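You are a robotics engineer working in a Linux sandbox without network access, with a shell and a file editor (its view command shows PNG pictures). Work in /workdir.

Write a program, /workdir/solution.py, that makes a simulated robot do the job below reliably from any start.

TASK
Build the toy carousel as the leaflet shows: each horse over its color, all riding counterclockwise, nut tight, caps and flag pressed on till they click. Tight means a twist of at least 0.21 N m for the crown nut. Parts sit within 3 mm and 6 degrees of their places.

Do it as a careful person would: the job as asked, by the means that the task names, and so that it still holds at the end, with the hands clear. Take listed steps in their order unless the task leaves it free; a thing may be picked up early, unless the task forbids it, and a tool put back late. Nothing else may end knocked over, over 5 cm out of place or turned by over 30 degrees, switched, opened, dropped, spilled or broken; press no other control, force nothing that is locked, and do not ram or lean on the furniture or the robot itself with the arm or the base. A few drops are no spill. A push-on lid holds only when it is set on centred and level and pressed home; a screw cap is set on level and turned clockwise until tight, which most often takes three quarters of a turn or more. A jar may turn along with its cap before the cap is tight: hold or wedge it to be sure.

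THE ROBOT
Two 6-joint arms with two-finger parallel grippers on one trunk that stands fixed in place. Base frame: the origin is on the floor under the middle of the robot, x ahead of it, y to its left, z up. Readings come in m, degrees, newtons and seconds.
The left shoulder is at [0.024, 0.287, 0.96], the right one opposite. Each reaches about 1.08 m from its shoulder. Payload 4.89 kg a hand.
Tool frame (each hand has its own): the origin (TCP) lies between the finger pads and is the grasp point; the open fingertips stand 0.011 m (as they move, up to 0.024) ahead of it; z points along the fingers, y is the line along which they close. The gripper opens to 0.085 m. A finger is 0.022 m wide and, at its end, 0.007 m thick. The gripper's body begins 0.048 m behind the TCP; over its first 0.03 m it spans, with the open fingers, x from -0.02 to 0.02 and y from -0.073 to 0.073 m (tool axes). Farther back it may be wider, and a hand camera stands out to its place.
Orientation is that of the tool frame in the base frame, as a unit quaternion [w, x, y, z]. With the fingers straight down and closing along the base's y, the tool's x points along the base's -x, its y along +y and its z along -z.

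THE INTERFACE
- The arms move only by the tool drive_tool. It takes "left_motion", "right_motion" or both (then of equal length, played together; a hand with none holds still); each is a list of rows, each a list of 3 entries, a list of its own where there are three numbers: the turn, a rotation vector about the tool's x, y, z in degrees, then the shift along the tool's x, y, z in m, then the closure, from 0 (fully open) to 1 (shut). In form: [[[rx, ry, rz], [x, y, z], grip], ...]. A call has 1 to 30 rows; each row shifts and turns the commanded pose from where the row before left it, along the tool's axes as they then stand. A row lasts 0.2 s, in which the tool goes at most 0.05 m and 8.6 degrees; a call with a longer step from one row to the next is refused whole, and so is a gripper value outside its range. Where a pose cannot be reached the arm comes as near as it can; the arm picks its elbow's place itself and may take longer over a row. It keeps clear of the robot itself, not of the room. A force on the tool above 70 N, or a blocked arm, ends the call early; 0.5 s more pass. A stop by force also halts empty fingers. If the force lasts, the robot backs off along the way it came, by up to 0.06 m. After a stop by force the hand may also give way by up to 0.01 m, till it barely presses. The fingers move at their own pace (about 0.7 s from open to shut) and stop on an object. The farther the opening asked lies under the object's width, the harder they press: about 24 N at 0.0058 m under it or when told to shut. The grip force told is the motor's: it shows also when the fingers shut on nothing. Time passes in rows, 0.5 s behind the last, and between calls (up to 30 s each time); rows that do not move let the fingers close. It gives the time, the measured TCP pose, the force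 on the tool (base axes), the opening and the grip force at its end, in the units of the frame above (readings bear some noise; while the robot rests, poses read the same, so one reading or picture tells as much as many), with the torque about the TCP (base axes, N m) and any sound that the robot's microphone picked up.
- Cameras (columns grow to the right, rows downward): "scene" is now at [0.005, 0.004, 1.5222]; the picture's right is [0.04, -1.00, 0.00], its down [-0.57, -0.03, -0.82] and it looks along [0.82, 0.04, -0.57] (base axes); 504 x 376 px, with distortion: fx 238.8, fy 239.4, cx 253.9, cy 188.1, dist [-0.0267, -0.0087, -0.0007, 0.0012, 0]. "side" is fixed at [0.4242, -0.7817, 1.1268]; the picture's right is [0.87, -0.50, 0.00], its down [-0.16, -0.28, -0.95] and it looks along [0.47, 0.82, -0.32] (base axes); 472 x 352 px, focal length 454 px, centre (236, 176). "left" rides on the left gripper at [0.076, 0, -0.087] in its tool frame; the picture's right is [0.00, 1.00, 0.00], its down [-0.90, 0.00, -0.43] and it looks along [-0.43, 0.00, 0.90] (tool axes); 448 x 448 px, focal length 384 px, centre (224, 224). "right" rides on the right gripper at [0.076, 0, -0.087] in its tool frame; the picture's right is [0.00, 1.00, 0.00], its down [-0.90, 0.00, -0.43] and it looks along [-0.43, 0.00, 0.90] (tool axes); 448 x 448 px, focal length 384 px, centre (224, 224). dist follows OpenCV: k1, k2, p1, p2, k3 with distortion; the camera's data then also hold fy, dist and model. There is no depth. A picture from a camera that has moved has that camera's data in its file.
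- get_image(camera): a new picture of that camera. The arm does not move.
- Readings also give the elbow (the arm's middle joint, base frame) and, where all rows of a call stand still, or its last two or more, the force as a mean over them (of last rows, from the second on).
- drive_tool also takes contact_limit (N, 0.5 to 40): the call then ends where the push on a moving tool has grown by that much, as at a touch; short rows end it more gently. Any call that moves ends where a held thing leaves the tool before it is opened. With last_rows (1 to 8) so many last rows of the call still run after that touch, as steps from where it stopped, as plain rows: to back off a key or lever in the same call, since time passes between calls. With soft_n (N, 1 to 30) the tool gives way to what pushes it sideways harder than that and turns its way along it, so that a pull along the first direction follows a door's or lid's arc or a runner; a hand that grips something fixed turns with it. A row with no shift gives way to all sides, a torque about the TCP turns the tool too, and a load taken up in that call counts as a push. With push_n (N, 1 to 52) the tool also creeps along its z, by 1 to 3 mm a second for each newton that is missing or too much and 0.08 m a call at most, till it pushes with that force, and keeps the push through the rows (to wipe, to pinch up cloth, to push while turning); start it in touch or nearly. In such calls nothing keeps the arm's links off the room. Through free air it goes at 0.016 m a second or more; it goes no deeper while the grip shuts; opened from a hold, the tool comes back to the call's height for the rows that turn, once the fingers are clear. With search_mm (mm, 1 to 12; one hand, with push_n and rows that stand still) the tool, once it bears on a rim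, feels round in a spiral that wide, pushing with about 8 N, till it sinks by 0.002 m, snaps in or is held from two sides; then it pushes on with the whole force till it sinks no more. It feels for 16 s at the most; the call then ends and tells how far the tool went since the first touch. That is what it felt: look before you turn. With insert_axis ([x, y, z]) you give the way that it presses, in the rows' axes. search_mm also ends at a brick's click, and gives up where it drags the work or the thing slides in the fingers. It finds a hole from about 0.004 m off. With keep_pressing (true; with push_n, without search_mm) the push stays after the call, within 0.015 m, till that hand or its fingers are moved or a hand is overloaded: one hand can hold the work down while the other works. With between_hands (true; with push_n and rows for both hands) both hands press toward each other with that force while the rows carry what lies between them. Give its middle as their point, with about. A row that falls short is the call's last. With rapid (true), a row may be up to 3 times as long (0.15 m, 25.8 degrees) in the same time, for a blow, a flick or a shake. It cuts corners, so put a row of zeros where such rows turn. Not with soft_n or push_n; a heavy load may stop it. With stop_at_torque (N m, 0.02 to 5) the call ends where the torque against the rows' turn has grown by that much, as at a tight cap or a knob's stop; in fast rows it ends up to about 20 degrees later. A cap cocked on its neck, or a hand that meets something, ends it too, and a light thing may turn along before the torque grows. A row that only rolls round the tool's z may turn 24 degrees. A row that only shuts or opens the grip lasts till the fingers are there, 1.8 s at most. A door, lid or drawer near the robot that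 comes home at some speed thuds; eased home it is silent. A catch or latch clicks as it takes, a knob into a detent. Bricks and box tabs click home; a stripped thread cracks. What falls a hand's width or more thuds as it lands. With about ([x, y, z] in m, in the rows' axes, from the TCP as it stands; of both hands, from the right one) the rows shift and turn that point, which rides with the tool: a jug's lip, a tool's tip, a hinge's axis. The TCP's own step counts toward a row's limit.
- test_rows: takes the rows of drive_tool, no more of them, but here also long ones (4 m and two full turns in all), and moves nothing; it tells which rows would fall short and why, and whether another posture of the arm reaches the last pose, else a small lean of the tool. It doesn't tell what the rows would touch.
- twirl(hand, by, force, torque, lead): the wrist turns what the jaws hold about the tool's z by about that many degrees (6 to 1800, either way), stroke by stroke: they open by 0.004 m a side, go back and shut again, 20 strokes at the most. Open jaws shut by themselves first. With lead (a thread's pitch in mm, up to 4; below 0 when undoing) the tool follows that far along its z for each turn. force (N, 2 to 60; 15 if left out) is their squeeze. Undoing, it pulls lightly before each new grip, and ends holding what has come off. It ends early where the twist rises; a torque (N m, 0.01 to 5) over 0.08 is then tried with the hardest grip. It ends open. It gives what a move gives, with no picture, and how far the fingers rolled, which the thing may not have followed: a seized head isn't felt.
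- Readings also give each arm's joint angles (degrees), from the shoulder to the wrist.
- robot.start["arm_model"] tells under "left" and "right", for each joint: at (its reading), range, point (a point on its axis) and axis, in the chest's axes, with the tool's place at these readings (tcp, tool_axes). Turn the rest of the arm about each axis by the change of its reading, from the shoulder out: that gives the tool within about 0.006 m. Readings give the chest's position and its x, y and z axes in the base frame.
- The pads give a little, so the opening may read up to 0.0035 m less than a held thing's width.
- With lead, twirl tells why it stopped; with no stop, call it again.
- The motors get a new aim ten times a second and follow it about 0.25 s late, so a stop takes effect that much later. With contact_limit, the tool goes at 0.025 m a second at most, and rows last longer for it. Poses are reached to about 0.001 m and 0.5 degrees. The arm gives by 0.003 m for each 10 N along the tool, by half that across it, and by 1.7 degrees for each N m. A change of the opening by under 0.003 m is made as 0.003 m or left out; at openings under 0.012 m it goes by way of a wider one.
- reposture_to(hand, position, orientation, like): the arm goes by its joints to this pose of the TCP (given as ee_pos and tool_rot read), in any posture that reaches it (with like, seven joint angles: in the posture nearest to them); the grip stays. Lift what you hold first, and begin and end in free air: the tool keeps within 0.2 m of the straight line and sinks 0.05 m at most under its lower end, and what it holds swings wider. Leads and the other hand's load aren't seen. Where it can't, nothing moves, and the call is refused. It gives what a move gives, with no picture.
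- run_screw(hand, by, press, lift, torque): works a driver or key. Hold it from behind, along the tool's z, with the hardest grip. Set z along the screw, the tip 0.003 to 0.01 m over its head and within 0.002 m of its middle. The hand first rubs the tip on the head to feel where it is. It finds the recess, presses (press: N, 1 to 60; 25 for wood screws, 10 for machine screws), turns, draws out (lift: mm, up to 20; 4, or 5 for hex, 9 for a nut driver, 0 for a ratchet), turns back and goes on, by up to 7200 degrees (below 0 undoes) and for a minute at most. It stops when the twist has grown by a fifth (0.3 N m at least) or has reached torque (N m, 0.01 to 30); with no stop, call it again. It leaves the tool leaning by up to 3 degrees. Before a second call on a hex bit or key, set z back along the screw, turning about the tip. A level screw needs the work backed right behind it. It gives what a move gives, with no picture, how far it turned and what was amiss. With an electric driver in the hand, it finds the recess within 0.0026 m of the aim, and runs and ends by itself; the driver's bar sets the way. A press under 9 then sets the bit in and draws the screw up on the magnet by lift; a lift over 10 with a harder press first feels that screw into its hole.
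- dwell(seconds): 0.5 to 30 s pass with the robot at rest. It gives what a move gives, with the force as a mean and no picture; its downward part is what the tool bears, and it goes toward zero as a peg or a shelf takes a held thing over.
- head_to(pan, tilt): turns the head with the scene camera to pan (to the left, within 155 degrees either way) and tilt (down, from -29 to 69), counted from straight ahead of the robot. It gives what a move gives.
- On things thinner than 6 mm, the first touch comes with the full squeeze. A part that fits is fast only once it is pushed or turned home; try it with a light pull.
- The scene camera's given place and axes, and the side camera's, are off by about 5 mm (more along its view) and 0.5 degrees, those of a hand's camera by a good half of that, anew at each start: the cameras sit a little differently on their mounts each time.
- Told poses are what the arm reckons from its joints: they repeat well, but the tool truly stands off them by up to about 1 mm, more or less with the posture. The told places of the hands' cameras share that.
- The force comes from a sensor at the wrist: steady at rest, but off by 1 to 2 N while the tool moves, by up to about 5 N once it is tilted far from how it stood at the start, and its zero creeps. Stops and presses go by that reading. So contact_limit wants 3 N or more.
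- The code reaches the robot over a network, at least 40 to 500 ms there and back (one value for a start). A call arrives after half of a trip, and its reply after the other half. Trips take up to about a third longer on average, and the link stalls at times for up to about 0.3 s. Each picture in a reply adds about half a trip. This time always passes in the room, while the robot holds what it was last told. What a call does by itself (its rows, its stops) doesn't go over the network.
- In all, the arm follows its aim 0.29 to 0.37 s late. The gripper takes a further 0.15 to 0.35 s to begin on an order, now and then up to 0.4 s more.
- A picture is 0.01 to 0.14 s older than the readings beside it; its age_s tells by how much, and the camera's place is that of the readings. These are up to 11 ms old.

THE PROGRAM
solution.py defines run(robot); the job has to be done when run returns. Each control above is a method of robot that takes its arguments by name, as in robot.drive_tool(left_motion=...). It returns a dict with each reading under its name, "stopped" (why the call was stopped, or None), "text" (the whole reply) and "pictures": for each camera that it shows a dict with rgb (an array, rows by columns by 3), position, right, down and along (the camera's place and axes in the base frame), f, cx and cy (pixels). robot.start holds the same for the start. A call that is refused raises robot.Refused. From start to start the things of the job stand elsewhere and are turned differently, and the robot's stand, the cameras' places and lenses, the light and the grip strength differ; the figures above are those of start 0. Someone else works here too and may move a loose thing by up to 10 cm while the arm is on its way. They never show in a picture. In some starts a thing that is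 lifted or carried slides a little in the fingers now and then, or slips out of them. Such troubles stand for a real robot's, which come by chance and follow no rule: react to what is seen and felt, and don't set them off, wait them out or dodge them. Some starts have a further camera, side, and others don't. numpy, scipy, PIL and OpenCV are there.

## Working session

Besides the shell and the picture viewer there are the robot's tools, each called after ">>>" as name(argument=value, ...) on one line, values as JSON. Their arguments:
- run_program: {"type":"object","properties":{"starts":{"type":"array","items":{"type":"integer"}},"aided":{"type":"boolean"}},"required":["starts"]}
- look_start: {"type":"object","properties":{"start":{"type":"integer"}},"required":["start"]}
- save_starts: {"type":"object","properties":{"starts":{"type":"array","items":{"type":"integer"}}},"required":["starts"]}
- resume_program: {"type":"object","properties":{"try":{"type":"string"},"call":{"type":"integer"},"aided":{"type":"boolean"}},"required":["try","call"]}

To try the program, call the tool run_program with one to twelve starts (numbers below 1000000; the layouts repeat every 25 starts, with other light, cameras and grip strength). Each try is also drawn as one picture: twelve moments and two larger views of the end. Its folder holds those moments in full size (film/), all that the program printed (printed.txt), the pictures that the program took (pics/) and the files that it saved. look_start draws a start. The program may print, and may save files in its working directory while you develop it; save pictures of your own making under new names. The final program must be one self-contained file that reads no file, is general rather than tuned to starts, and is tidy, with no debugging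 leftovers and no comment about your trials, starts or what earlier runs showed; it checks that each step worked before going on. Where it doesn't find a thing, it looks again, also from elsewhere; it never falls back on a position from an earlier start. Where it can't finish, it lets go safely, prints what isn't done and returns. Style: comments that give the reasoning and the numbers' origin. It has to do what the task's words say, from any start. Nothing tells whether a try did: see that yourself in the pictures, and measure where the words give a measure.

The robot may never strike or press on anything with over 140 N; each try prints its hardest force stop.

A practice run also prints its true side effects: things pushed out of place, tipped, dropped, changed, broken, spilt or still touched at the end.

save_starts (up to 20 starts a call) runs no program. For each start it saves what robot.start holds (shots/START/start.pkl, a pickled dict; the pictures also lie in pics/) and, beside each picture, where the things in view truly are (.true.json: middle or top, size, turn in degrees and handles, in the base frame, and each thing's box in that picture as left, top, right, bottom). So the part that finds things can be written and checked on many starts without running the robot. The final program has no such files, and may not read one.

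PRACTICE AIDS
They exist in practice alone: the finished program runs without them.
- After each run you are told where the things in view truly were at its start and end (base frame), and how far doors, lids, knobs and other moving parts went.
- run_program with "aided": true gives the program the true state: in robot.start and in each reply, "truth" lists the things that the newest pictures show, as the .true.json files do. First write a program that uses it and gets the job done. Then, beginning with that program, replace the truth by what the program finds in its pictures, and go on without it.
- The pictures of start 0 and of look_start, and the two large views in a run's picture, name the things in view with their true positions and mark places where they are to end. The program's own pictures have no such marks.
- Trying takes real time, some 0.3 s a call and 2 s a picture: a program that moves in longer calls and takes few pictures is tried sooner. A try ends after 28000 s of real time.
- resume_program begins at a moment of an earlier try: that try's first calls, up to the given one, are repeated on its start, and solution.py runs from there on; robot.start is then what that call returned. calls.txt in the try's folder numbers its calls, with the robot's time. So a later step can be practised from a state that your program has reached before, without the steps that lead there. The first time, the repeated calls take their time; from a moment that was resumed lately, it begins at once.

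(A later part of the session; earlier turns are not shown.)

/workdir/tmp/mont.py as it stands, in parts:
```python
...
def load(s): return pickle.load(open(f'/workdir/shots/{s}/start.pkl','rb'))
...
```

View /workdir/tmp/m0.png

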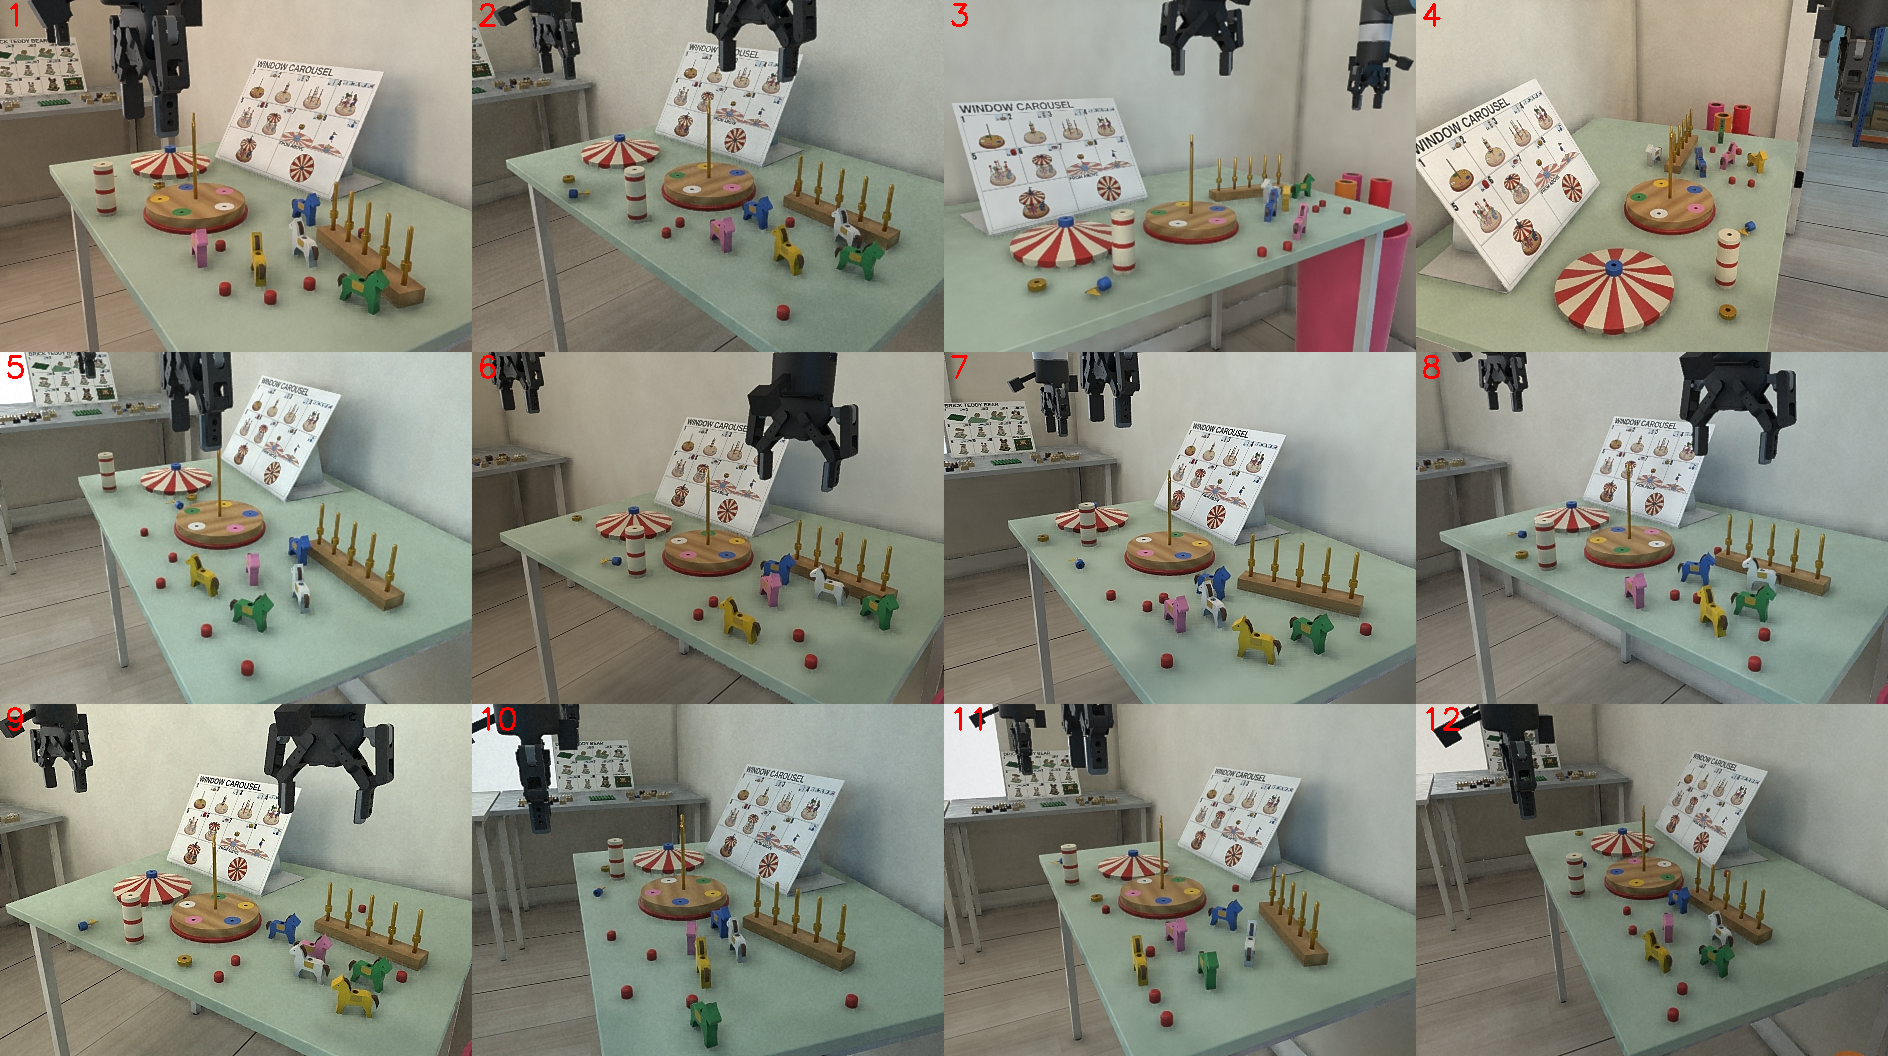

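View /workdir/tmp/m1.png

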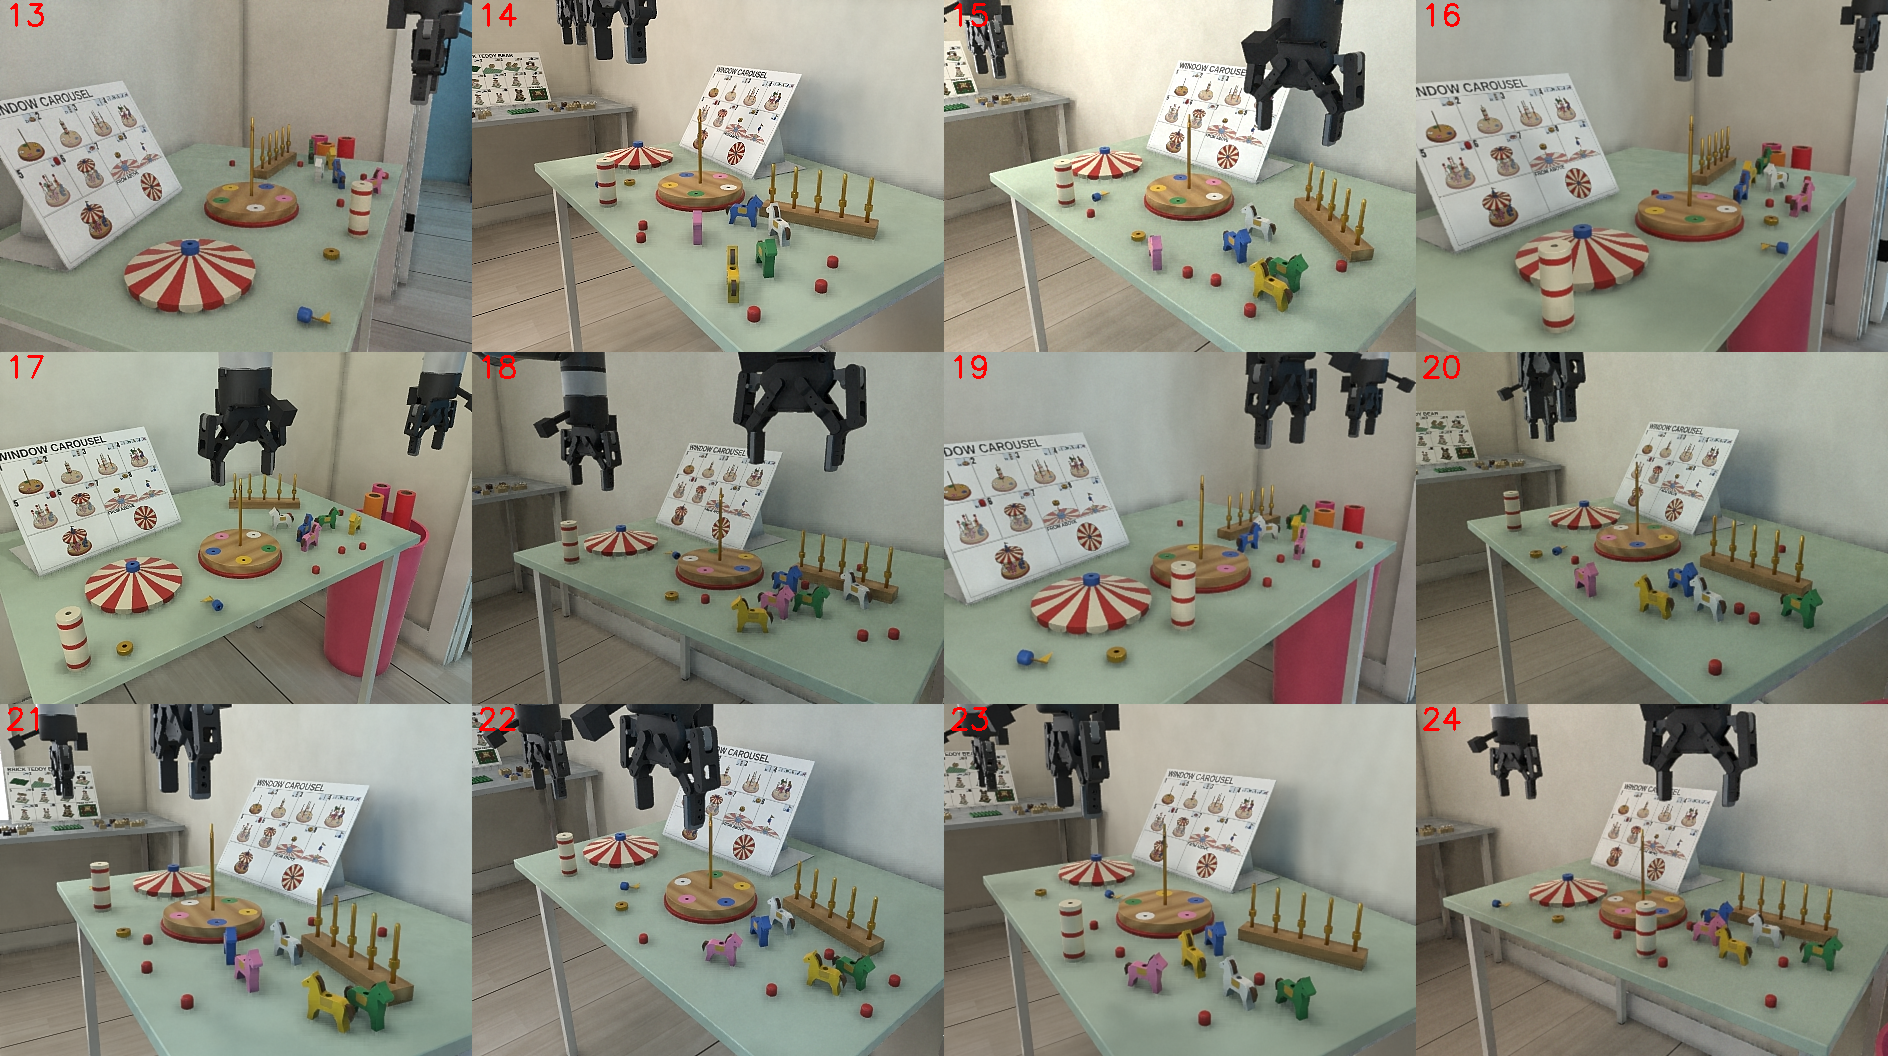

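```bash
cd /workdir; cat > tmp/tab.py <<'E'
import json,numpy as np
for s in range(25):
    t=json.load(open(f'shots/{s}/pics/000_scene.true.json'))['things']
    o=[]
    for x in t:
        n=x['name']
        if n=='horse pole': continue
        o.append(f"{n.split()[-1][:4]}({x['centre'][0]:.2f},{x['centre'][1]:.2f}"+(f",{x['yaw']:.0f})" if 'horse' in n or 'deck' in n or 'flag' in n else ')'))
    p=[x for x in t if x['name']=='horse pole']
    print(s,'z',t[0]['foot_top_z'][0],' '.join(o),'poles',[(x['centre'][0],x['centre'][1]) for x in (p[0],p[-1])])
names={}
for s in range(25):
  for c in ('scene','left','right','side'):
    for x in json.load(open(f'shots/{s}/pics/000_{c}.true.json'))['things']:
        names.setdefault(x['name'],set()).add((tuple(x['size']),x['tilt']))
for k,v in names.items(): print(k,v)
E
python3 tmp/tab.py
```

```text
0 z 0.74 deck(0.80,0.08,-92) colu(0.65,0.47) hors(0.68,-0.13,-66) hors(0.73,-0.10,-91) hors(0.64,-0.23,95) hors(0.81,-0.32,-94) hors(0.85,-0.12,117) cano(0.88,0.38) cap(0.73,-0.27) cap(1.05,-0.15) cap(0.75,-0.22) poles [(0.914, -0.098), (0.93, -0.289)]
1 z 0.74 deck(0.79,0.06,97) colu(0.63,0.15) hors(0.70,-0.12,-104) hors(0.95,-0.08,-89) hors(0.76,-0.21,67) hors(0.84,-0.35,-75) hors(0.85,-0.20,86) cano(0.86,0.37) cap(1.00,-0.19) cap(0.75,-0.11) cap(0.81,-0.28) poles [(0.938, -0.178), (0.905, -0.367)]
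2 z 0.74 deck(0.85,0.04,0) colu(0.65,0.04) hors(0.70,-0.14,-106) hors(0.81,-0.13,-96) hors(0.74,-0.26,76) hors(0.80,-0.35,-81) hors(0.86,-0.29,69) cano(0.83,0.37) cap(0.65,-0.06) cap(0.64,-0.34) cap(0.99,-0.10) poles [(0.928, -0.14), (0.924, -0.332)]
3 z 0.74 deck(0.81,0.09,-76) colu(0.69,0.32) hors(0.63,-0.07,-65) hors(0.74,-0.10,-62) hors(0.78,-0.19,130) hors(0.82,-0.30,-101) hors(0.84,-0.20,93) cano(0.86,0.35) cap(0.60,0.01) cap(0.67,-0.28) cap(0.60,0.07) poles [(0.937, -0.101), (0.896, -0.288)]
4 z 0.74 deck(0.84,-0.03,-110) colu(0.67,0.18) hors(0.76,-0.30,-110) hors(0.82,-0.23,-60) hors(0.68,-0.30,132) hors(0.81,-0.48,-82) hors(0.96,-0.25,78) cano(0.85,0.27) cap(0.74,-0.39) cap(0.67,-0.38) cap(0.68,-0.20) poles [(0.892, -0.226), (0.899, -0.417)]
5 z 0.74 deck(0.82,-0.01,4) colu(0.65,0.34) hors(0.79,-0.23,-109) hors(0.91,-0.21,-97) hors(0.69,-0.23,112) hors(0.72,-0.36,-58) hors(0.83,-0.34,74) cano(0.83,0.32) cap(0.67,-0.45) cap(0.68,-0.11) cap(0.65,-0.35) poles [(0.957, -0.212), (0.96, -0.404)]
6 z 0.74 deck(0.83,-0.02,-86) colu(0.67,0.03) hors(0.76,-0.24,-125) hors(0.83,-0.21,-85) hors(0.63,-0.27,95) hors(0.82,-0.42,-116) hors(0.83,-0.32,97) cano(0.85,0.26) cap(0.69,-0.34) cap(0.62,-0.18) cap(0.68,-0.17) poles [(0.911, -0.211), (0.893, -0.402)]
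7 z 0.74 deck(0.85,0.01,-78) colu(0.72,0.19) hors(0.70,-0.26,-95) hors(0.82,-0.20,-64) hors(0.76,-0.40,126) hors(0.85,-0.42,-85) hors(0.77,-0.27,88) cano(0.79,0.36) cap(0.64,-0.34) cap(0.69,-0.18) cap(0.96,-0.44) poles [(0.91, -0.206), (1.005, -0.373)]
8 z 0.74 deck(0.81,0.08,84) colu(0.63,0.14) hors(0.64,-0.10,-113) hors(0.78,-0.14,-68) hors(0.66,-0.25,66) hors(0.73,-0.28,-80) hors(0.83,-0.25,111) cano(0.87,0.35) cap(0.61,-0.36) cap(0.93,-0.09) cap(0.71,-0.19) poles [(0.895, -0.137), (0.901, -0.329)]
9 z 0.74 deck(0.82,0.06,-94) colu(0.64,0.14) hors(0.78,-0.20,-89) hors(0.83,-0.11,-83) hors(0.69,-0.32,113) hors(0.77,-0.32,-98) hors(0.73,-0.22,94) cano(0.86,0.31) cap(1.06,-0.20) cap(0.83,-0.32) cap(0.82,-0.36) poles [(0.92, -0.171), (0.89, -0.361)]
10 z 0.74 deck(0.81,0.02,-93) colu(0.69,0.23) hors(0.77,-0.20,-111) hors(0.84,-0.16,-86) hors(0.76,-0.30,83) hors(0.72,-0.44,-82) hors(0.84,-0.25,88) cano(0.85,0.31) cap(0.63,-0.12) cap(0.72,-0.37) cap(0.95,-0.44) poles [(0.92, -0.157), (0.998, -0.333)]
11 z 0.74 deck(0.81,-0.02,-92) colu(0.63,0.18) hors(0.75,-0.24,-88) hors(0.87,-0.21,-57) hors(0.65,-0.31,81) hors(0.75,-0.36,-101) hors(0.85,-0.34,52) cano(0.82,0.23) cap(0.65,-0.38) cap(1.00,-0.05) cap(0.65,-0.43) poles [(0.994, -0.201), (0.943, -0.386)]
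12 z 0.74 deck(0.87,-0.10,178) colu(0.69,-0.10) hors(0.81,-0.35,-110) hors(0.89,-0.27,-81) hors(0.75,-0.43,107) hors(0.84,-0.49,-74) hors(0.90,-0.42,92) cano(0.91,0.18) cap(0.75,-0.32) cap(0.76,-0.52) cap(0.72,-0.56) poles [(0.945, -0.248), (0.978, -0.437)]
13 z 0.74 deck(0.87,-0.04,-79) colu(0.63,0.00) hors(0.63,-0.24,-123) hors(0.72,-0.28,-59) hors(0.78,-0.43,113) hors(0.84,-0.47,-74) hors(0.78,-0.30,95) cano(0.85,0.27) cap(0.69,-0.13) cap(0.86,-0.40) cap(0.62,-0.39) poles [(0.926, -0.264), (0.914, -0.456)]
14 z 0.74 deck(0.84,0.10,103) colu(0.64,0.17) hors(0.71,-0.09,-123) hors(0.82,-0.09,-54) hors(0.65,-0.27,55) hors(0.73,-0.25,-116) hors(0.83,-0.18,76) cano(0.85,0.46) cap(0.61,-0.04) cap(0.64,-0.34) cap(0.83,-0.30) poles [(0.899, -0.086), (0.985, -0.257)]
15 z 0.74 deck(0.86,-0.06,80) colu(0.64,0.12) hors(0.63,-0.20,-121) hors(0.75,-0.29,-106) hors(0.69,-0.41,91) hors(0.74,-0.40,-91) hors(0.84,-0.27,98) cano(0.84,0.27) cap(0.65,0.03) cap(0.65,-0.28) cap(0.65,-0.41) poles [(1.012, -0.275), (0.912, -0.438)]
16 z 0.74 deck(0.79,0.06,1) colu(0.75,0.47) hors(0.62,-0.09,-105) hors(0.75,-0.10,-88) hors(0.79,-0.23,94) hors(0.80,-0.36,-98) hors(0.72,-0.23,65) cano(0.85,0.31) cap(0.73,-0.31) cap(0.66,-0.15) cap(0.93,-0.03) poles [(0.893, -0.182), (0.912, -0.373)]
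17 z 0.74 deck(0.78,-0.07,96) colu(0.64,0.37) hors(0.71,-0.24,-81) hors(0.76,-0.27,-71) hors(0.71,-0.42,108) hors(0.77,-0.36,-114) hors(0.85,-0.26,66) cano(0.81,0.20) cap(0.62,-0.16) cap(0.89,-0.33) cap(0.81,-0.48) poles [(1.063, -0.251), (0.948, -0.404)]
18 z 0.74 deck(0.82,0.08,-80) colu(0.64,0.41) hors(0.72,-0.13,-92) hors(0.82,-0.09,-100) hors(0.64,-0.13,126) hors(0.76,-0.18,-84) hors(0.86,-0.23,69) cano(0.82,0.43) cap(0.87,-0.12) cap(0.67,0.01) cap(0.73,-0.29) poles [(0.927, -0.079), (0.927, -0.271)]
19 z 0.74 deck(0.82,0.05,-95) colu(0.69,0.24) hors(0.71,-0.18,-75) hors(0.82,-0.14,-101) hors(0.78,-0.29,96) hors(0.83,-0.38,-113) hors(0.83,-0.23,60) cano(0.86,0.30) cap(0.63,-0.33) cap(0.68,0.01) cap(0.73,-0.12) poles [(0.915, -0.18), (0.908, -0.372)]
20 z 0.74 deck(0.85,0.07,-108) colu(0.66,0.38) hors(0.62,-0.08,-90) hors(0.77,-0.19,-90) hors(0.67,-0.23,109) hors(0.84,-0.39,-96) hors(0.74,-0.28,93) cano(0.86,0.34) cap(0.64,-0.40) cap(0.78,-0.35) cap(0.68,0.06) poles [(0.904, -0.137), (0.931, -0.327)]
21 z 0.74 deck(0.82,0.06,-91) colu(0.64,0.26) hors(0.75,-0.20,-93) hors(0.77,-0.11,-112) hors(0.79,-0.35,111) hors(0.83,-0.36,-86) hors(0.85,-0.15,97) cano(0.85,0.36) cap(0.63,-0.09) cap(0.67,0.02) cap(0.64,-0.22) poles [(0.925, -0.144), (0.912, -0.336)]
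22 z 0.74 deck(0.84,0.08,-86) colu(0.66,0.41) hors(0.70,-0.11,-61) hors(0.80,-0.11,-113) hors(0.78,-0.28,106) hors(0.82,-0.30,-90) hors(0.87,-0.11,82) cano(0.83,0.45) cap(0.70,-0.23) cap(0.88,-0.35) cap(0.86,-0.23) poles [(0.953, -0.074), (0.932, -0.265)]
23 z 0.74 deck(0.86,-0.12,8) colu(0.63,-0.19) hors(0.69,-0.34,-59) hors(0.86,-0.29,-103) hors(0.79,-0.34,87) hors(0.84,-0.51,-95) hors(0.79,-0.45,94) cano(0.85,0.24) cap(0.70,-0.23) cap(0.72,-0.47) cap(0.71,-0.09) poles [(0.953, -0.292), (1.038, -0.465)]
24 z 0.74 deck(0.81,0.10,-90) colu(0.65,-0.04) hors(0.77,-0.10,-87) hors(0.84,-0.08,-83) hors(0.73,-0.18,89) hors(0.80,-0.32,-94) hors(0.83,-0.20,97) cano(0.80,0.35) cap(0.80,-0.04) cap(0.67,0.06) cap(0.76,-0.27) poles [(0.92, -0.102), (0.917, -0.294)]
carousel deck {((0.212, 0.212, 0.206), 0)}
center column {((0.036, 0.038, 0.105), 0)}
horse pole {((0.015, 0.015, 0.108), 0)}
carousel horse {((0.075, 0.016, 0.065), 0)}
striped canopy {((0.208, 0.208, 0.056), 0)}
pole cap {((0.017, 0.017, 0.017), 0)}
```

```bash
cd /workdir; cat > tmp/geo.py <<'E'
import pickle,numpy as np
def load(s): return pickle.load(open(f'/workdir/shots/{s}/start.pkl','rb'))
def ray(p,u,v):
    d=p['right']*(u-p['cx'])/p['f']+p['down']*(v-p['cy'])/p.get('fy',p['f'])+p['along']
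    return d/np.linalg.norm(d)
def onz(p,u,v,z):
    d=ray(p,u,v); return p['position']+d*(z-p['position'][2])/d[2]
if __name__=='__main__':
    p=load(0)['pictures']['side']
    for n,(u,v) in dict(br=(783,560),bl=(593,440),nut=(284,550),flag=(402,537),cap4=(710,955),cap5=(1234,803),rack=(1048,820),rack2=(1103,797),tab1=(145,492),tab2=(1416,668)).items():
        print(n,onz(p,u/3,v/3,0.745).round(3))
    q=load(0)['pictures']['scene']
    for (u,v),(a,b) in [((716,195),(167,140)),((947,232),(244,142))]:
        A=np.zeros((3,3));B=np.zeros(3)
        for pp,uu,vv in((p,u/3,v/3),(q,a,b)):
            d=ray(pp,uu,vv);M=np.eye(3)-np.outer(d,d);A+=M;B+=M@pp['position']
        print(np.linalg.solve(A,B))
E
python3 tmp/geo.py
```

```text
br [1.007 0.101 0.745]
bl [1.037 0.529 0.745]
nut [0.657 0.332 0.745]
flag [0.753 0.316 0.745]
cap4 [ 0.689 -0.326  0.745]
cap5 [ 1.007 -0.353  0.745]
rack [ 0.905 -0.315  0.745]
rack2 [ 0.949 -0.312  0.745]
tab1 [0.582 0.568 0.745]
tab2 [ 1.259 -0.292  0.745]
[1.19026006 0.52549166 0.99945919]
[1.16727235 0.10740749 1.00337164]
```

```bash
cd /workdir; mkdir -p dev; cat > dev/xlib.py <<'E'
import numpy as np, time, pickle, os
from scipy.spatial.transform import Rotation as Rot
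def Rz(d): return Rot.from_euler('z',d,degrees=True).as_matrix()
def Ry(d): return Rot.from_euler('y',d,degrees=True).as_matrix()
def Rx(d): return Rot.from_euler('x',d,degrees=True).as_matrix()
DOWN=np.diag([-1.,1,-1])
def toolR(yaw,tilt=0,roll=0): return Rz(yaw)@Ry(-tilt)@DOWN@Rz(roll)
def q2R(q): return Rot.from_quat([q[1],q[2],q[3],q[0]]).as_matrix()
def R2q(R):
    q=Rot.from_matrix(R).as_quat(); return [float(q[3]),float(q[0]),float(q[1]),float(q[2])]
CAMP=np.array([0.076,0,-0.087]); CAMA=np.array([-0.4302,0,0.9027])
class X:
    def __init__(s,robot):
        s.r=robot; s.last=robot.start; s.grip={'left':0.,'right':0.}; s.n=0
        for h in s.grip:
            if s.last[h+'_gripper_width']<0.08: s.grip[h]=1. if s.last[h+'_finger_force']>1 else 1-s.last[h+'_gripper_width']/0.085
    def pose(s,h): return np.array(s.last[h+'_ee_pos']),q2R(s.last[h+'_tool_rot'])
    def show(s,h,tag=''):
        l=s.last
        print(f"{tag} t={l['time_s']} pos={l[h+'_ee_pos']} F={l[h+'_wrist_force']} T={l[h+'_torque']} w={l[h+'_gripper_width']} ff={l[h+'_finger_force']} j={l[h+'_joint angles']} stopped={l['stopped']}")
    def extra(s):
        t=s.last['text']
        for ln in t.split('\n'):
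            if not ln.startswith(('left_','right_','time_s','chest','head pan')): print('   |',ln)
    def drive(s,h,rows,**kw):
        s.last=s.r.drive_tool(**{h+'_motion':rows},**kw); return s.last
    def move(s,h,p,R=None,grip=None,step=0.04,astep=8,still=0,**kw):
        p0,R0=s.pose(h); p=np.array(p,float)
        if R is None: R=R0
        if grip is not None: s.grip[h]=float(grip)
        rv=Rot.from_matrix(R0.T@R).as_rotvec(degrees=True)
        n=max(1,int(np.ceil(np.linalg.norm(p-p0)/step)),int(np.ceil(np.linalg.norm(rv)/astep)))
        rows=[];Rc=R0;dR=Rot.from_rotvec(rv/n,degrees=True).as_matrix()
        for i in range(n):
            rows.append([(rv/n).tolist(),(Rc.T@(p-p0)/n).tolist(),s.grip[h]]); Rc=Rc@dR
        rows+=[[[0,0,0],[0,0,0],s.grip[h]]]*still
        for i in range(0,len(rows),30):
            s.drive(h,rows[i:i+30],**kw)
            if s.last['stopped']: break
        p1,R1=s.pose(h)
        print(f'move {h} to {p.round(4)} err {((p1-p)*1000).round(1)} ang {np.degrees(Rot.from_matrix(R1.T@R).magnitude()):.2f}'); s.show(h); s.extra()
        return s.last
    def setgrip(s,h,g,n=1):
        s.grip[h]=float(g); s.drive(h,[[[0,0,0],[0,0,0],float(g)]]*n); s.show(h,'grip'); s.extra()
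    def pic(s,c,name=None):
        r=s.r.get_image(camera=c); 
        if 'left_ee_pos' in r: s.last=r
        if name:
            d={k:v for k,v in r.items()}
            pickle.dump(d,open(f'{name}.pkl','wb'))
        return r['pictures'][c]
    def look(s,h,target,dist,R,name=None,up=0,**kw):
        # camera at dist from the target, which shows 'up' degrees above the middle of the picture
        a=R@(Ry(-up)@CAMA)
        s.move(h,np.array(target)-a*dist-R@CAMP,R,**kw)
        return s.pic(h,name)
E
cat > dev/e1.py <<'E'
def run(robot):
    x=X(robot)
    print(os.getcwd(), __file__ if '__file__' in globals() else None)
    x.move('right',[0.55,-0.35,1.08],toolR(0))
    print(x.last.keys(), x.last['text'])
    x.move('left',[0.62,0.3,1.1],toolR(0))
    c=np.array([1.10,0.315,0.87])
    x.look('left',c,0.42,toolR(-4,40),'leaf0',up=8)
    print(x.last.keys(), x.last['text'])
    for i,(dy,dz) in enumerate([(0.12,0.06),(0,0.06),(-0.12,0.06),(-0.12,-0.04),(0,-0.04),(0.12,-0.04)]):
        x.look('left',c+[dz*0.577+dy*0.06,dy,dz],0.21,toolR(-4,30),f'leaf{i+1}',up=4)
    x.move('left',[0.7,0.3,1.05],toolR(0))
    x.look('left',[0.753,0.316,0.745],0.17,toolR(0),'flag0',up=0)
    x.look('left',[0.753,0.316,0.745],0.17,toolR(70),'flag1',up=0)
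    x.look('left',[0.753,0.316,0.745],0.17,toolR(-70),'flag2',up=0)
    x.look('left',[0.657,0.332,0.745],0.15,toolR(-70),'nut0',up=0)
    x.move('left',[0.7,0.3,0.95],toolR(0))
    x.look('left',[0.877,0.377,0.79],0.2,toolR(0),'can0',up=0)
    x.move('left',[0.7,0.3,0.95],toolR(0))
    x.look('left',[0.645,0.474,0.82],0.2,toolR(0),'col0',up=0)
    x.move('left',[0.7,0.2,1.05],toolR(0))
    x.look('left',[0.801,0.078,0.92],0.17,toolR(-20,30),'rod0',up=0)
    x.move('left',[0.7,0.2,1.05],toolR(0))
    x.look('left',[0.801,0.078,0.77],0.32,toolR(0),'deck0',up=0)
    x.move('left',[0.6,0.3,1.05],toolR(0))
    x.look('right',[0.922,-0.193,0.8],0.2,toolR(0,30),'rack0',up=0)
    x.move('right',[0.65,-0.25,0.95],toolR(0))
    x.look('right',[0.636,-0.227,0.78],0.17,toolR(0,0),'horse0',up=0)
    x.look('right',[0.636,-0.227,0.78],0.17,toolR(0,35),'horse1',up=0)
    x.move('right',[0.65,-0.25,0.95],toolR(0))
    x.look('right',[0.733,-0.265,0.748],0.17,toolR(0,0),'cap0',up=0)
    x.move('right',[0.65,-0.25,0.95],toolR(0))
E
cat dev/xlib.py dev/e1.py > solution.py
```

```text
(no output)
```

>>> run_program(starts=[0], aided=true)

```text
start 0: the program ran to its end; ended at 64 s after 49 calls; force stops 0; side effects: none; picture: runs/004_start0/film.png
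truly, at the start (base frame, m): carousel deck middle [0.801, 0.078, 0.843], turned -92.0 degrees; center column middle [0.645, 0.474, 0.792], turned -134.0 degrees; horse pole middle [0.914, -0.098, 0.799], turned -175.0 degrees; carousel horse middle [0.68, -0.13, 0.772], turned -66.0 degrees; horse pole middle [0.918, -0.145, 0.799], turned -175.0 degrees; carousel horse middle [0.732, -0.097, 0.772], turned -91.0 degrees; horse pole middle [0.922, -0.193, 0.799], turned -175.0 degrees; carousel horse middle [0.636, -0.227, 0.772], turned 95.0 degrees; horse pole middle [0.926, -0.241, 0.799], turned -175.0 degrees; carousel horse middle [0.806, -0.315, 0.772], turned -94.0 degrees; horse pole middle [0.93, -0.289, 0.799], turned -175.0 degrees; carousel horse middle [0.851, -0.122, 0.772], turned 117.0 degrees; striped canopy middle [0.877, 0.377, 0.768], turned 86.0 degrees; pole cap middle [0.733, -0.265, 0.748], turned -81.0 degrees; pole cap middle [1.055, -0.149, 0.748], turned 108.0 degrees; pole cap middle [0.746, -0.224, 0.748], turned -113.0 degrees
truly, at the end (base frame, m): carousel deck middle [0.801, 0.078, 0.843], turned -92.0 degrees; center column middle [0.645, 0.474, 0.792], turned -134.0 degrees; horse pole middle [0.914, -0.098, 0.799], turned -175.0 degrees; carousel horse middle [0.68, -0.13, 0.772], turned -66.0 degrees; horse pole middle [0.918, -0.145, 0.799], turned -175.0 degrees; carousel horse middle [0.732, -0.097, 0.772], turned -91.0 degrees; horse pole middle [0.922, -0.193, 0.799], turned -175.0 degrees; carousel horse middle [0.636, -0.227, 0.772], turned 95.0 degrees; horse pole middle [0.926, -0.241, 0.799], turned -175.0 degrees; carousel horse middle [0.806, -0.315, 0.772], turned -94.0 degrees; horse pole middle [0.93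, -0.289, 0.799], turned -175.0 degrees; carousel horse middle [0.851, -0.122, 0.772], turned 117.0 degrees; striped canopy middle [0.877, 0.377, 0.768], turned 86.0 degrees; pole cap middle [0.733, -0.265, 0.748], turned -81.0 degrees; pole cap middle [1.055, -0.149, 0.748], turned 108.0 degrees; pole cap middle [0.746, -0.224, 0.748], turned -113.0 degrees
 0.0778, 0.972] F=[-0.4, 0.4, -0.4] T=[-0.05, -0.05, 0.01] w=0.0851 ff=0.1 j=[16.5, 38.6, 0.0, 63.0, 101.6, 89.8, 16.9] stopped=None
   | left joints allow a turn about the tool's z of: [190.0, -150.0]
move left to [0.6  0.3  1.05] err [1.  1.4 1.2] ang 0.28
 t=50.0 pos=[0.601, 0.3014, 1.0512] F=[0.2, 0.1, -0.2] T=[-0.01, 0.03, -0.01] w=0.0851 ff=0.1 j=[-1.7, 7.6, 0.0, 95.4, 102.8, 89.9, -1.8] stopped=None
   | left joints allow a turn about the tool's z of: [170.0, -170.0]
move right to [ 0.8665 -0.193   0.876 ] err [ 1.7 -2.5  0.6] ang 0.62
 t=53.0 pos=[0.8682, -0.1955, 0.8766] F=[-0.1, 0.5, 0.2] T=[-0.06, 0.04, -0.02] w=0.0851 ff=0.1 j=[7.5, 45.2, 0.0, 79.4, 154.2, 94.1, 7.0] stopped=None
   | right joints allow a turn about the tool's z of: [160.0, -180.0]
move right to [ 0.65 -0.25  0.95] err [-0.5 -1.8 -1.1] ang 0.80
 t=55.2 pos=[0.6495, -0.2518, 0.9489] F=[0.2, 0.7, 0.3] T=[-0.12, 0.04, -0.01] w=0.0851 ff=0.0 j=[3.4, 19.6, 0.0, 96.2, 116.4, 90.2, 3.1] stopped=None
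   | right joints allow a turn about the tool's z of: [170.0, -170.0]
move right to [ 0.6389 -0.227   0.8465] err [-0.4  1.  -0.2] ang 0.47
 t=56.5 pos=[0.6385, -0.226, 0.8463] F=[0.9, 0.6, 0.2] T=[-0.1, 0.12, 0.01] w=0.0851 ff=0.0 j=[5.8, 27.1, 0.0, 102.4, 129.1, 89.8, 5.9] stopped=None
   | right joints allow a turn about the tool's z of: [170.0, -180.0]
move right to [ 0.6002 -0.227   0.8361] err [ 0.1 -0.5  0.6] ang 0.25
 t=58.5 pos=[0.6003, -0.2275, 0.8367] F=[0.1, 0.8, -0.1] T=[-0.11, 0.02, -0.07] w=0.0851 ff=0.0 j=[8.0, 26.7, 0.0, 130.6, 191.9, 94.5, 6.4] stopped=None
   | right joints allow a turn about the tool's z of: [160.0, -180.0]
move right to [ 0.65 -0.25  0.95] err [ 0.1  0.6 -0.2] ang 0.23
 t=60.5 pos=[0.6501, -0.2494, 0.9498] F=[-0.1, 1.0, -0.6] T=[-0.17, -0.03, -0.01] w=0.0851 ff=0.1 j=[3.5, 19.9, 0.0, 95.6, 115.6, 90.0, 3.6] stopped=None
   | right joints allow a turn about the tool's z of: [170.0, -170.0]
move right to [ 0.7359 -0.265   0.8145] err [-0.8  0.   0. ] ang 0.11
 t=62.3 pos=[0.7351, -0.265, 0.8145] F=[0.4, 1.1, 0.0] T=[-0.14, 0.06, 0.01] w=0.0851 ff=0.1 j=[1.8, 38.7, 0.0, 88.0, 126.7, 90.0, 1.8] stopped=None
   | right joints allow a turn about the tool's z of: [170.0, -170.0]
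move right to [ 0.65 -0.25  0.95] err [-0.2  0.1 -0.2] ang 0.16
 t=64.3 pos=[0.6498, -0.2499, 0.9498] F=[1.0, 0.1, 0.1] T=[-0.03, 0.14, -0.02] w=0.0851 ff=0.0 j=[3.5, 19.9, 0.0, 95.5, 115.5, 90.1, 3.6] stopped=None
   | right joints allow a turn about the tool's z of: [170.0, -170.0]
```

```bash
cd /workdir; ls . runs/004_start0 runs/004_start0/pics | head -120; cut -c1-260 runs/004_start0/printed.txt | head -70; head -5 runs/004_start0/calls.txt
```

```text
.:
dev
pics
runs
shots
solution.py
start0
tmp

runs/004_start0:
calls.txt
can0.pkl
cap0.pkl
col0.pkl
deck0.pkl
film
film.png
flag0.pkl
flag1.pkl
flag2.pkl
horse0.pkl
horse1.pkl
leaf0.pkl
leaf1.pkl
leaf2.pkl
leaf3.pkl
leaf4.pkl
leaf5.pkl
leaf6.pkl
nut0.pkl
pics
printed.txt
rack0.pkl
rod0.pkl
solution.py

runs/004_start0/pics:
000_left.json
000_left.png
000_right.json
000_right.png
000_scene.json
000_scene.png
000_side.json
000_side.png
005_left.json
005_left.png
007_left.json
007_left.png
009_left.json
009_left.png
012_left.json
012_left.png
014_left.json
014_left.png
016_left.json
016_left.png
019_left.json
019_left.png
023_left.json
023_left.png
025_left.json
025_left.png
028_left.json
028_left.png
030_left.json
030_left.png
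034_left.json
034_left.png
037_left.json
037_left.png
041_left.json
041_left.png
045_left.json
045_left.png
049_right.json
049_right.png
052_right.json
052_right.png
055_right.json
055_right.png
058_right.json
058_right.png
/workdir/runs/004_start0 solution.py
move right to [ 0.55 -0.35  1.08] err [-0.3 -1.   0.2] ang 0.43
 t=1.6 pos=[0.5497, -0.351, 1.0802] F=[-0.4, 0.2, 0.1] T=[-0.05, -0.05, -0.02] w=0.0851 ff=0.1 j=[-7.8, -1.5, 0.0, 100.6, 99.1, 89.8, -8.0] stopped=None
   | right joints allow a turn about the tool's z of: [180.0, -160.0]
dict_keys(['stopped', 'text', 'time_s', 'left_ee_pos', 'left_tool_rot', 'left_wrist_force', 'left_torque', 'left_gripper_width', 'left_finger_force', 'left_joint angles', 'left_elbow', 'right_ee_pos', 'right_tool_rot', 'right_wrist_force', 'right_torque', 'rig
left_ee_pos: [0.5399, 0.1507, 1.0077]
left_tool_rot: [0.0, 0.0, 1.0, 0.0]
left_wrist_force: [0.0, 0.0, 0.0]
left_torque: [-0.01, 0.0, 0.0]
left_gripper_width: 0.0851
left_finger_force: 0.0
left_joint angles: [15.2, 8.6, 0.0, 100.8, 109.4, 90.0, 15.2]
left_elbow: [0.1199, 0.3969, 1.38]
right_ee_pos: [0.5497, -0.351, 1.0802]
right_tool_rot: [-0.001, -0.002, 1.0, 0.003]
right_wrist_force: [-0.4, 0.2, 0.1]
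right_torque: [-0.05, -0.05, -0.02]
right_gripper_width: 0.0851
right_finger_force: 0.1
right_joint angles: [-7.8, -1.5, 0.0, 100.6, 99.1, 89.8, -8.0]
right_elbow: [0.0498, -0.412, 1.385]
right joints allow a turn about the tool's z of: [180.0, -160.0]
chest position: [0.0, -0.0003, 0.9599]
chest axes: [[1.0, 0.0, 0.0], [0.0, 1.0, 0.0001], [0.0, -0.0001, 1.0]]
head pan, tilt: [2.5, 34.8]
move left to [0.62 0.3  1.1 ] err [-0.3  0.5 -0.2] ang 0.26
 t=3.3 pos=[0.6197, 0.3005, 1.0998] F=[-0.2, -0.1, -0.4] T=[0.03, -0.04, 0.0] w=0.0851 ff=0.1 j=[-1.5, 9.0, 0.0, 86.6, 95.5, 89.9, -1.5] stopped=None
   | left joints allow a turn about the tool's z of: [170.0, -170.0]
move left to [0.8122 0.3351 0.9716] err [0.4 0.5 1.6] ang 0.32
 t=5.3 pos=[0.8126, 0.3356, 0.9732] F=[0.8, 1.2, 0.1] T=[-0.14, 0.11, -0.11] w=0.0851 ff=0.1 j=[-5.7, 28.0, 0.0, 99.6, 167.0, 84.0, -7.6] stopped=None
   | left joints allow a turn about the tool's z of: [160.0, -180.0]
dict_keys(['stopped', 'text', 'time_s', 'left_ee_pos', 'left_tool_rot', 'left_wrist_force', 'left_torque', 'left_gripper_width', 'left_finger_force', 'left_joint angles', 'left_elbow', 'right_ee_pos', 'right_tool_rot', 'right_wrist_force', 'right_torque', 'rig
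left_ee_pos: [0.8126, 0.3356, 0.9732]
left_tool_rot: [0.34, 0.033, 0.94, -0.01]
left_wrist_force: [0.8, 1.2, 0.1]
left_torque: [-0.14, 0.11, -0.11]
left_gripper_width: 0.0851
left_finger_force: 0.1
left_joint angles: [-5.7, 28.0, 0.0, 99.6, 167.0, 84.0, -7.6]
left_elbow: [0.259, 0.4329, 1.335]
right_ee_pos: [0.55, -0.3506, 1.0803]
right_tool_rot: [0.0, -0.002, 1.0, 0.001]
right_wrist_force: [-0.4, 0.2, -0.8]
right_torque: [-0.02, -0.04, -0.01]
right_gripper_width: 0.0851
right_finger_force: 0.1
right_joint angles: [-7.7, -1.4, 0.0, 100.6, 99.1, 89.9, -7.8]
right_elbow: [0.0498, -0.412, 1.385]
left joints allow a turn about the tool's z of: [160.0, -180.0]
chest position: [0.0001, -0.0002, 0.9599]
chest axes: [[1.0, 0.0, -0.0001], [0.0, 1.0, 0.0], [0.0001, 0.0, 1.0]]
head pan, tilt: [2.5, 34.8]
move left to [1.0704 0.44   0.9993] err [-0.2 -0.6  0.7] ang 0.31
 t=8.1 pos=[1.0702, 0.4394, 1.0] F=[0.3, 0.9, -0.8] T=[-0.13, 0.01, -0.06] w=0.0851 ff=0.1 j=[-10.5, 73.9, 0.0, 4.1, 107.5, 82.7, -12.7] stopped=None
   | left joints allow a turn about the tool's z of: [160.0, -180.0]
move left to [1.0632 0.32   0.9993] err [ 0.4 -0.4  0.5] ang 0.27
 t=9.8 pos=[1.0636, 0.3196, 0.9998] F=[0.0, 1.1, -0.3] T=[-0.14, 0.01, -0.08] w=0.0851 ff=0.1 j=[-2.8, 71.5, 0.0, 9.3, 110.9, 86.6, -6.0] stopped=None
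   | left joints allow a turn about the tool's z of: [170.0, -180.0]
move left to [1.056  0.2    0.9993] err [ 1.7 60.4  0.4] ang 0.27
 t=11.2 pos=[1.0577, 0.2604, 0.9997] F=[0.1, 1.9, -0.2] T=[-0.24, 0.02, -0.13] w=0.0851 ff=0.1 j=[1.1, 74.1, 0.0, 3.8, 108.2, 88.6, -2.6] stopped=None
   | left hand out of reach, approached as far as the arm can: row 2 (row 2: joint 3 at its end (1 is at the shoulder); short by 0.02 m and 0.0 degrees)
   | left joints allow a turn about the tool's z of: [170.0, -170.0]
move left to [0.9983 0.2    0.8993] err [-0.2 -0.2 -0.4] ang 0.19
 t=13.1 pos=[0.9981, 0.1998, 0.8989] F=[0.9, 1.1, -0.3] T=[-0.14, 0.11, -0.07] w=0.0851 ff=0.1 j=[5.4, 60.7, 0.0, 45.4, 136.1, 90.6, 1.1] stopped=None
   | left joints allow a turn about the tool's z of: [170.0, -170.0]
move left to [1.0055 0.32   0.8993] err [-0.5  0.1  0.1] ang 0.33
 t=14.9 pos=[1.005, 0.3201, 0.8994] F=[-0.2, 0.9, -0.7] T=[-0.11, -0.06, -0.05] w=0.0851 ff=0.0 j=[-2.9, 58.1, 0.0, 50.6, 138.3, 86.6, -5.7] stopped=None
   | left joints allow a turn about the tool's z of: [170.0, -180.0]
move left to [1.0127 0.44   0.8993] err [ 0.2  0.2 -0.4] ang 0.17
 t=16.9 pos=[1.0129, 0.4402, 0.8989] F=[0.5, 0.8, -0.3] T=[-0.11, 0.05, -0.04] w=0.0851 ff=0.0 j=[-11.2, 58.5, 0.0, 49.6, 137.1, 82.4, -13.3] stopped=None
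1 1.6 s drive_tool
2 3.3 s drive_tool
3 5.3 s drive_tool
4 5.5 s get_image
5 8.1 s drive_tool
```

```bash
cd /workdir; cat > tmp/v.py <<'E'
import pickle,sys,numpy as np,cv2
# usage: v.py out scale cols rot files...
out,scale,cols,rot=sys.argv[1],float(sys.argv[2]),int(sys.argv[3]),int(sys.argv[4])
ims=[]
for f in sys.argv[5:]:
    if f.endswith('.pkl'):
        d=pickle.load(open(f,'rb')); im=list(d['pictures'].values())[0]['rgb'][:,:,::-1]
    else: im=cv2.imread(f)
    if rot: im=im[::-1,::-1]
    im=cv2.resize(im,None,fx=scale,fy=scale,interpolation=cv2.INTER_CUBIC).copy()
    cv2.putText(im,f.split('/')[-1][:-4],(4,16),0,0.55,(0,0,255),1)
    ims.append(im)
H=max(i.shape[0] for i in ims);W=max(i.shape[1] for i in ims)
ims=[cv2.copyMakeBorder(i,0,H-i.shape[0],0,W-i.shape[1],0) for i in ims]
while len(ims)%cols: ims.append(np.zeros_like(ims[0]))
cv2.imwrite(out,np.vstack([np.hstack(ims[i:i+cols]) for i in range(0,len(ims),cols)]))
E
R=runs/004_start0; python3 tmp/v.py tmp/a.png 2.5 1 1 $R/leaf0.pkl; python3 tmp/v.py tmp/b.png 1.4 3 1 $R/leaf[1-6].pkl
```

```text
(no output)
```

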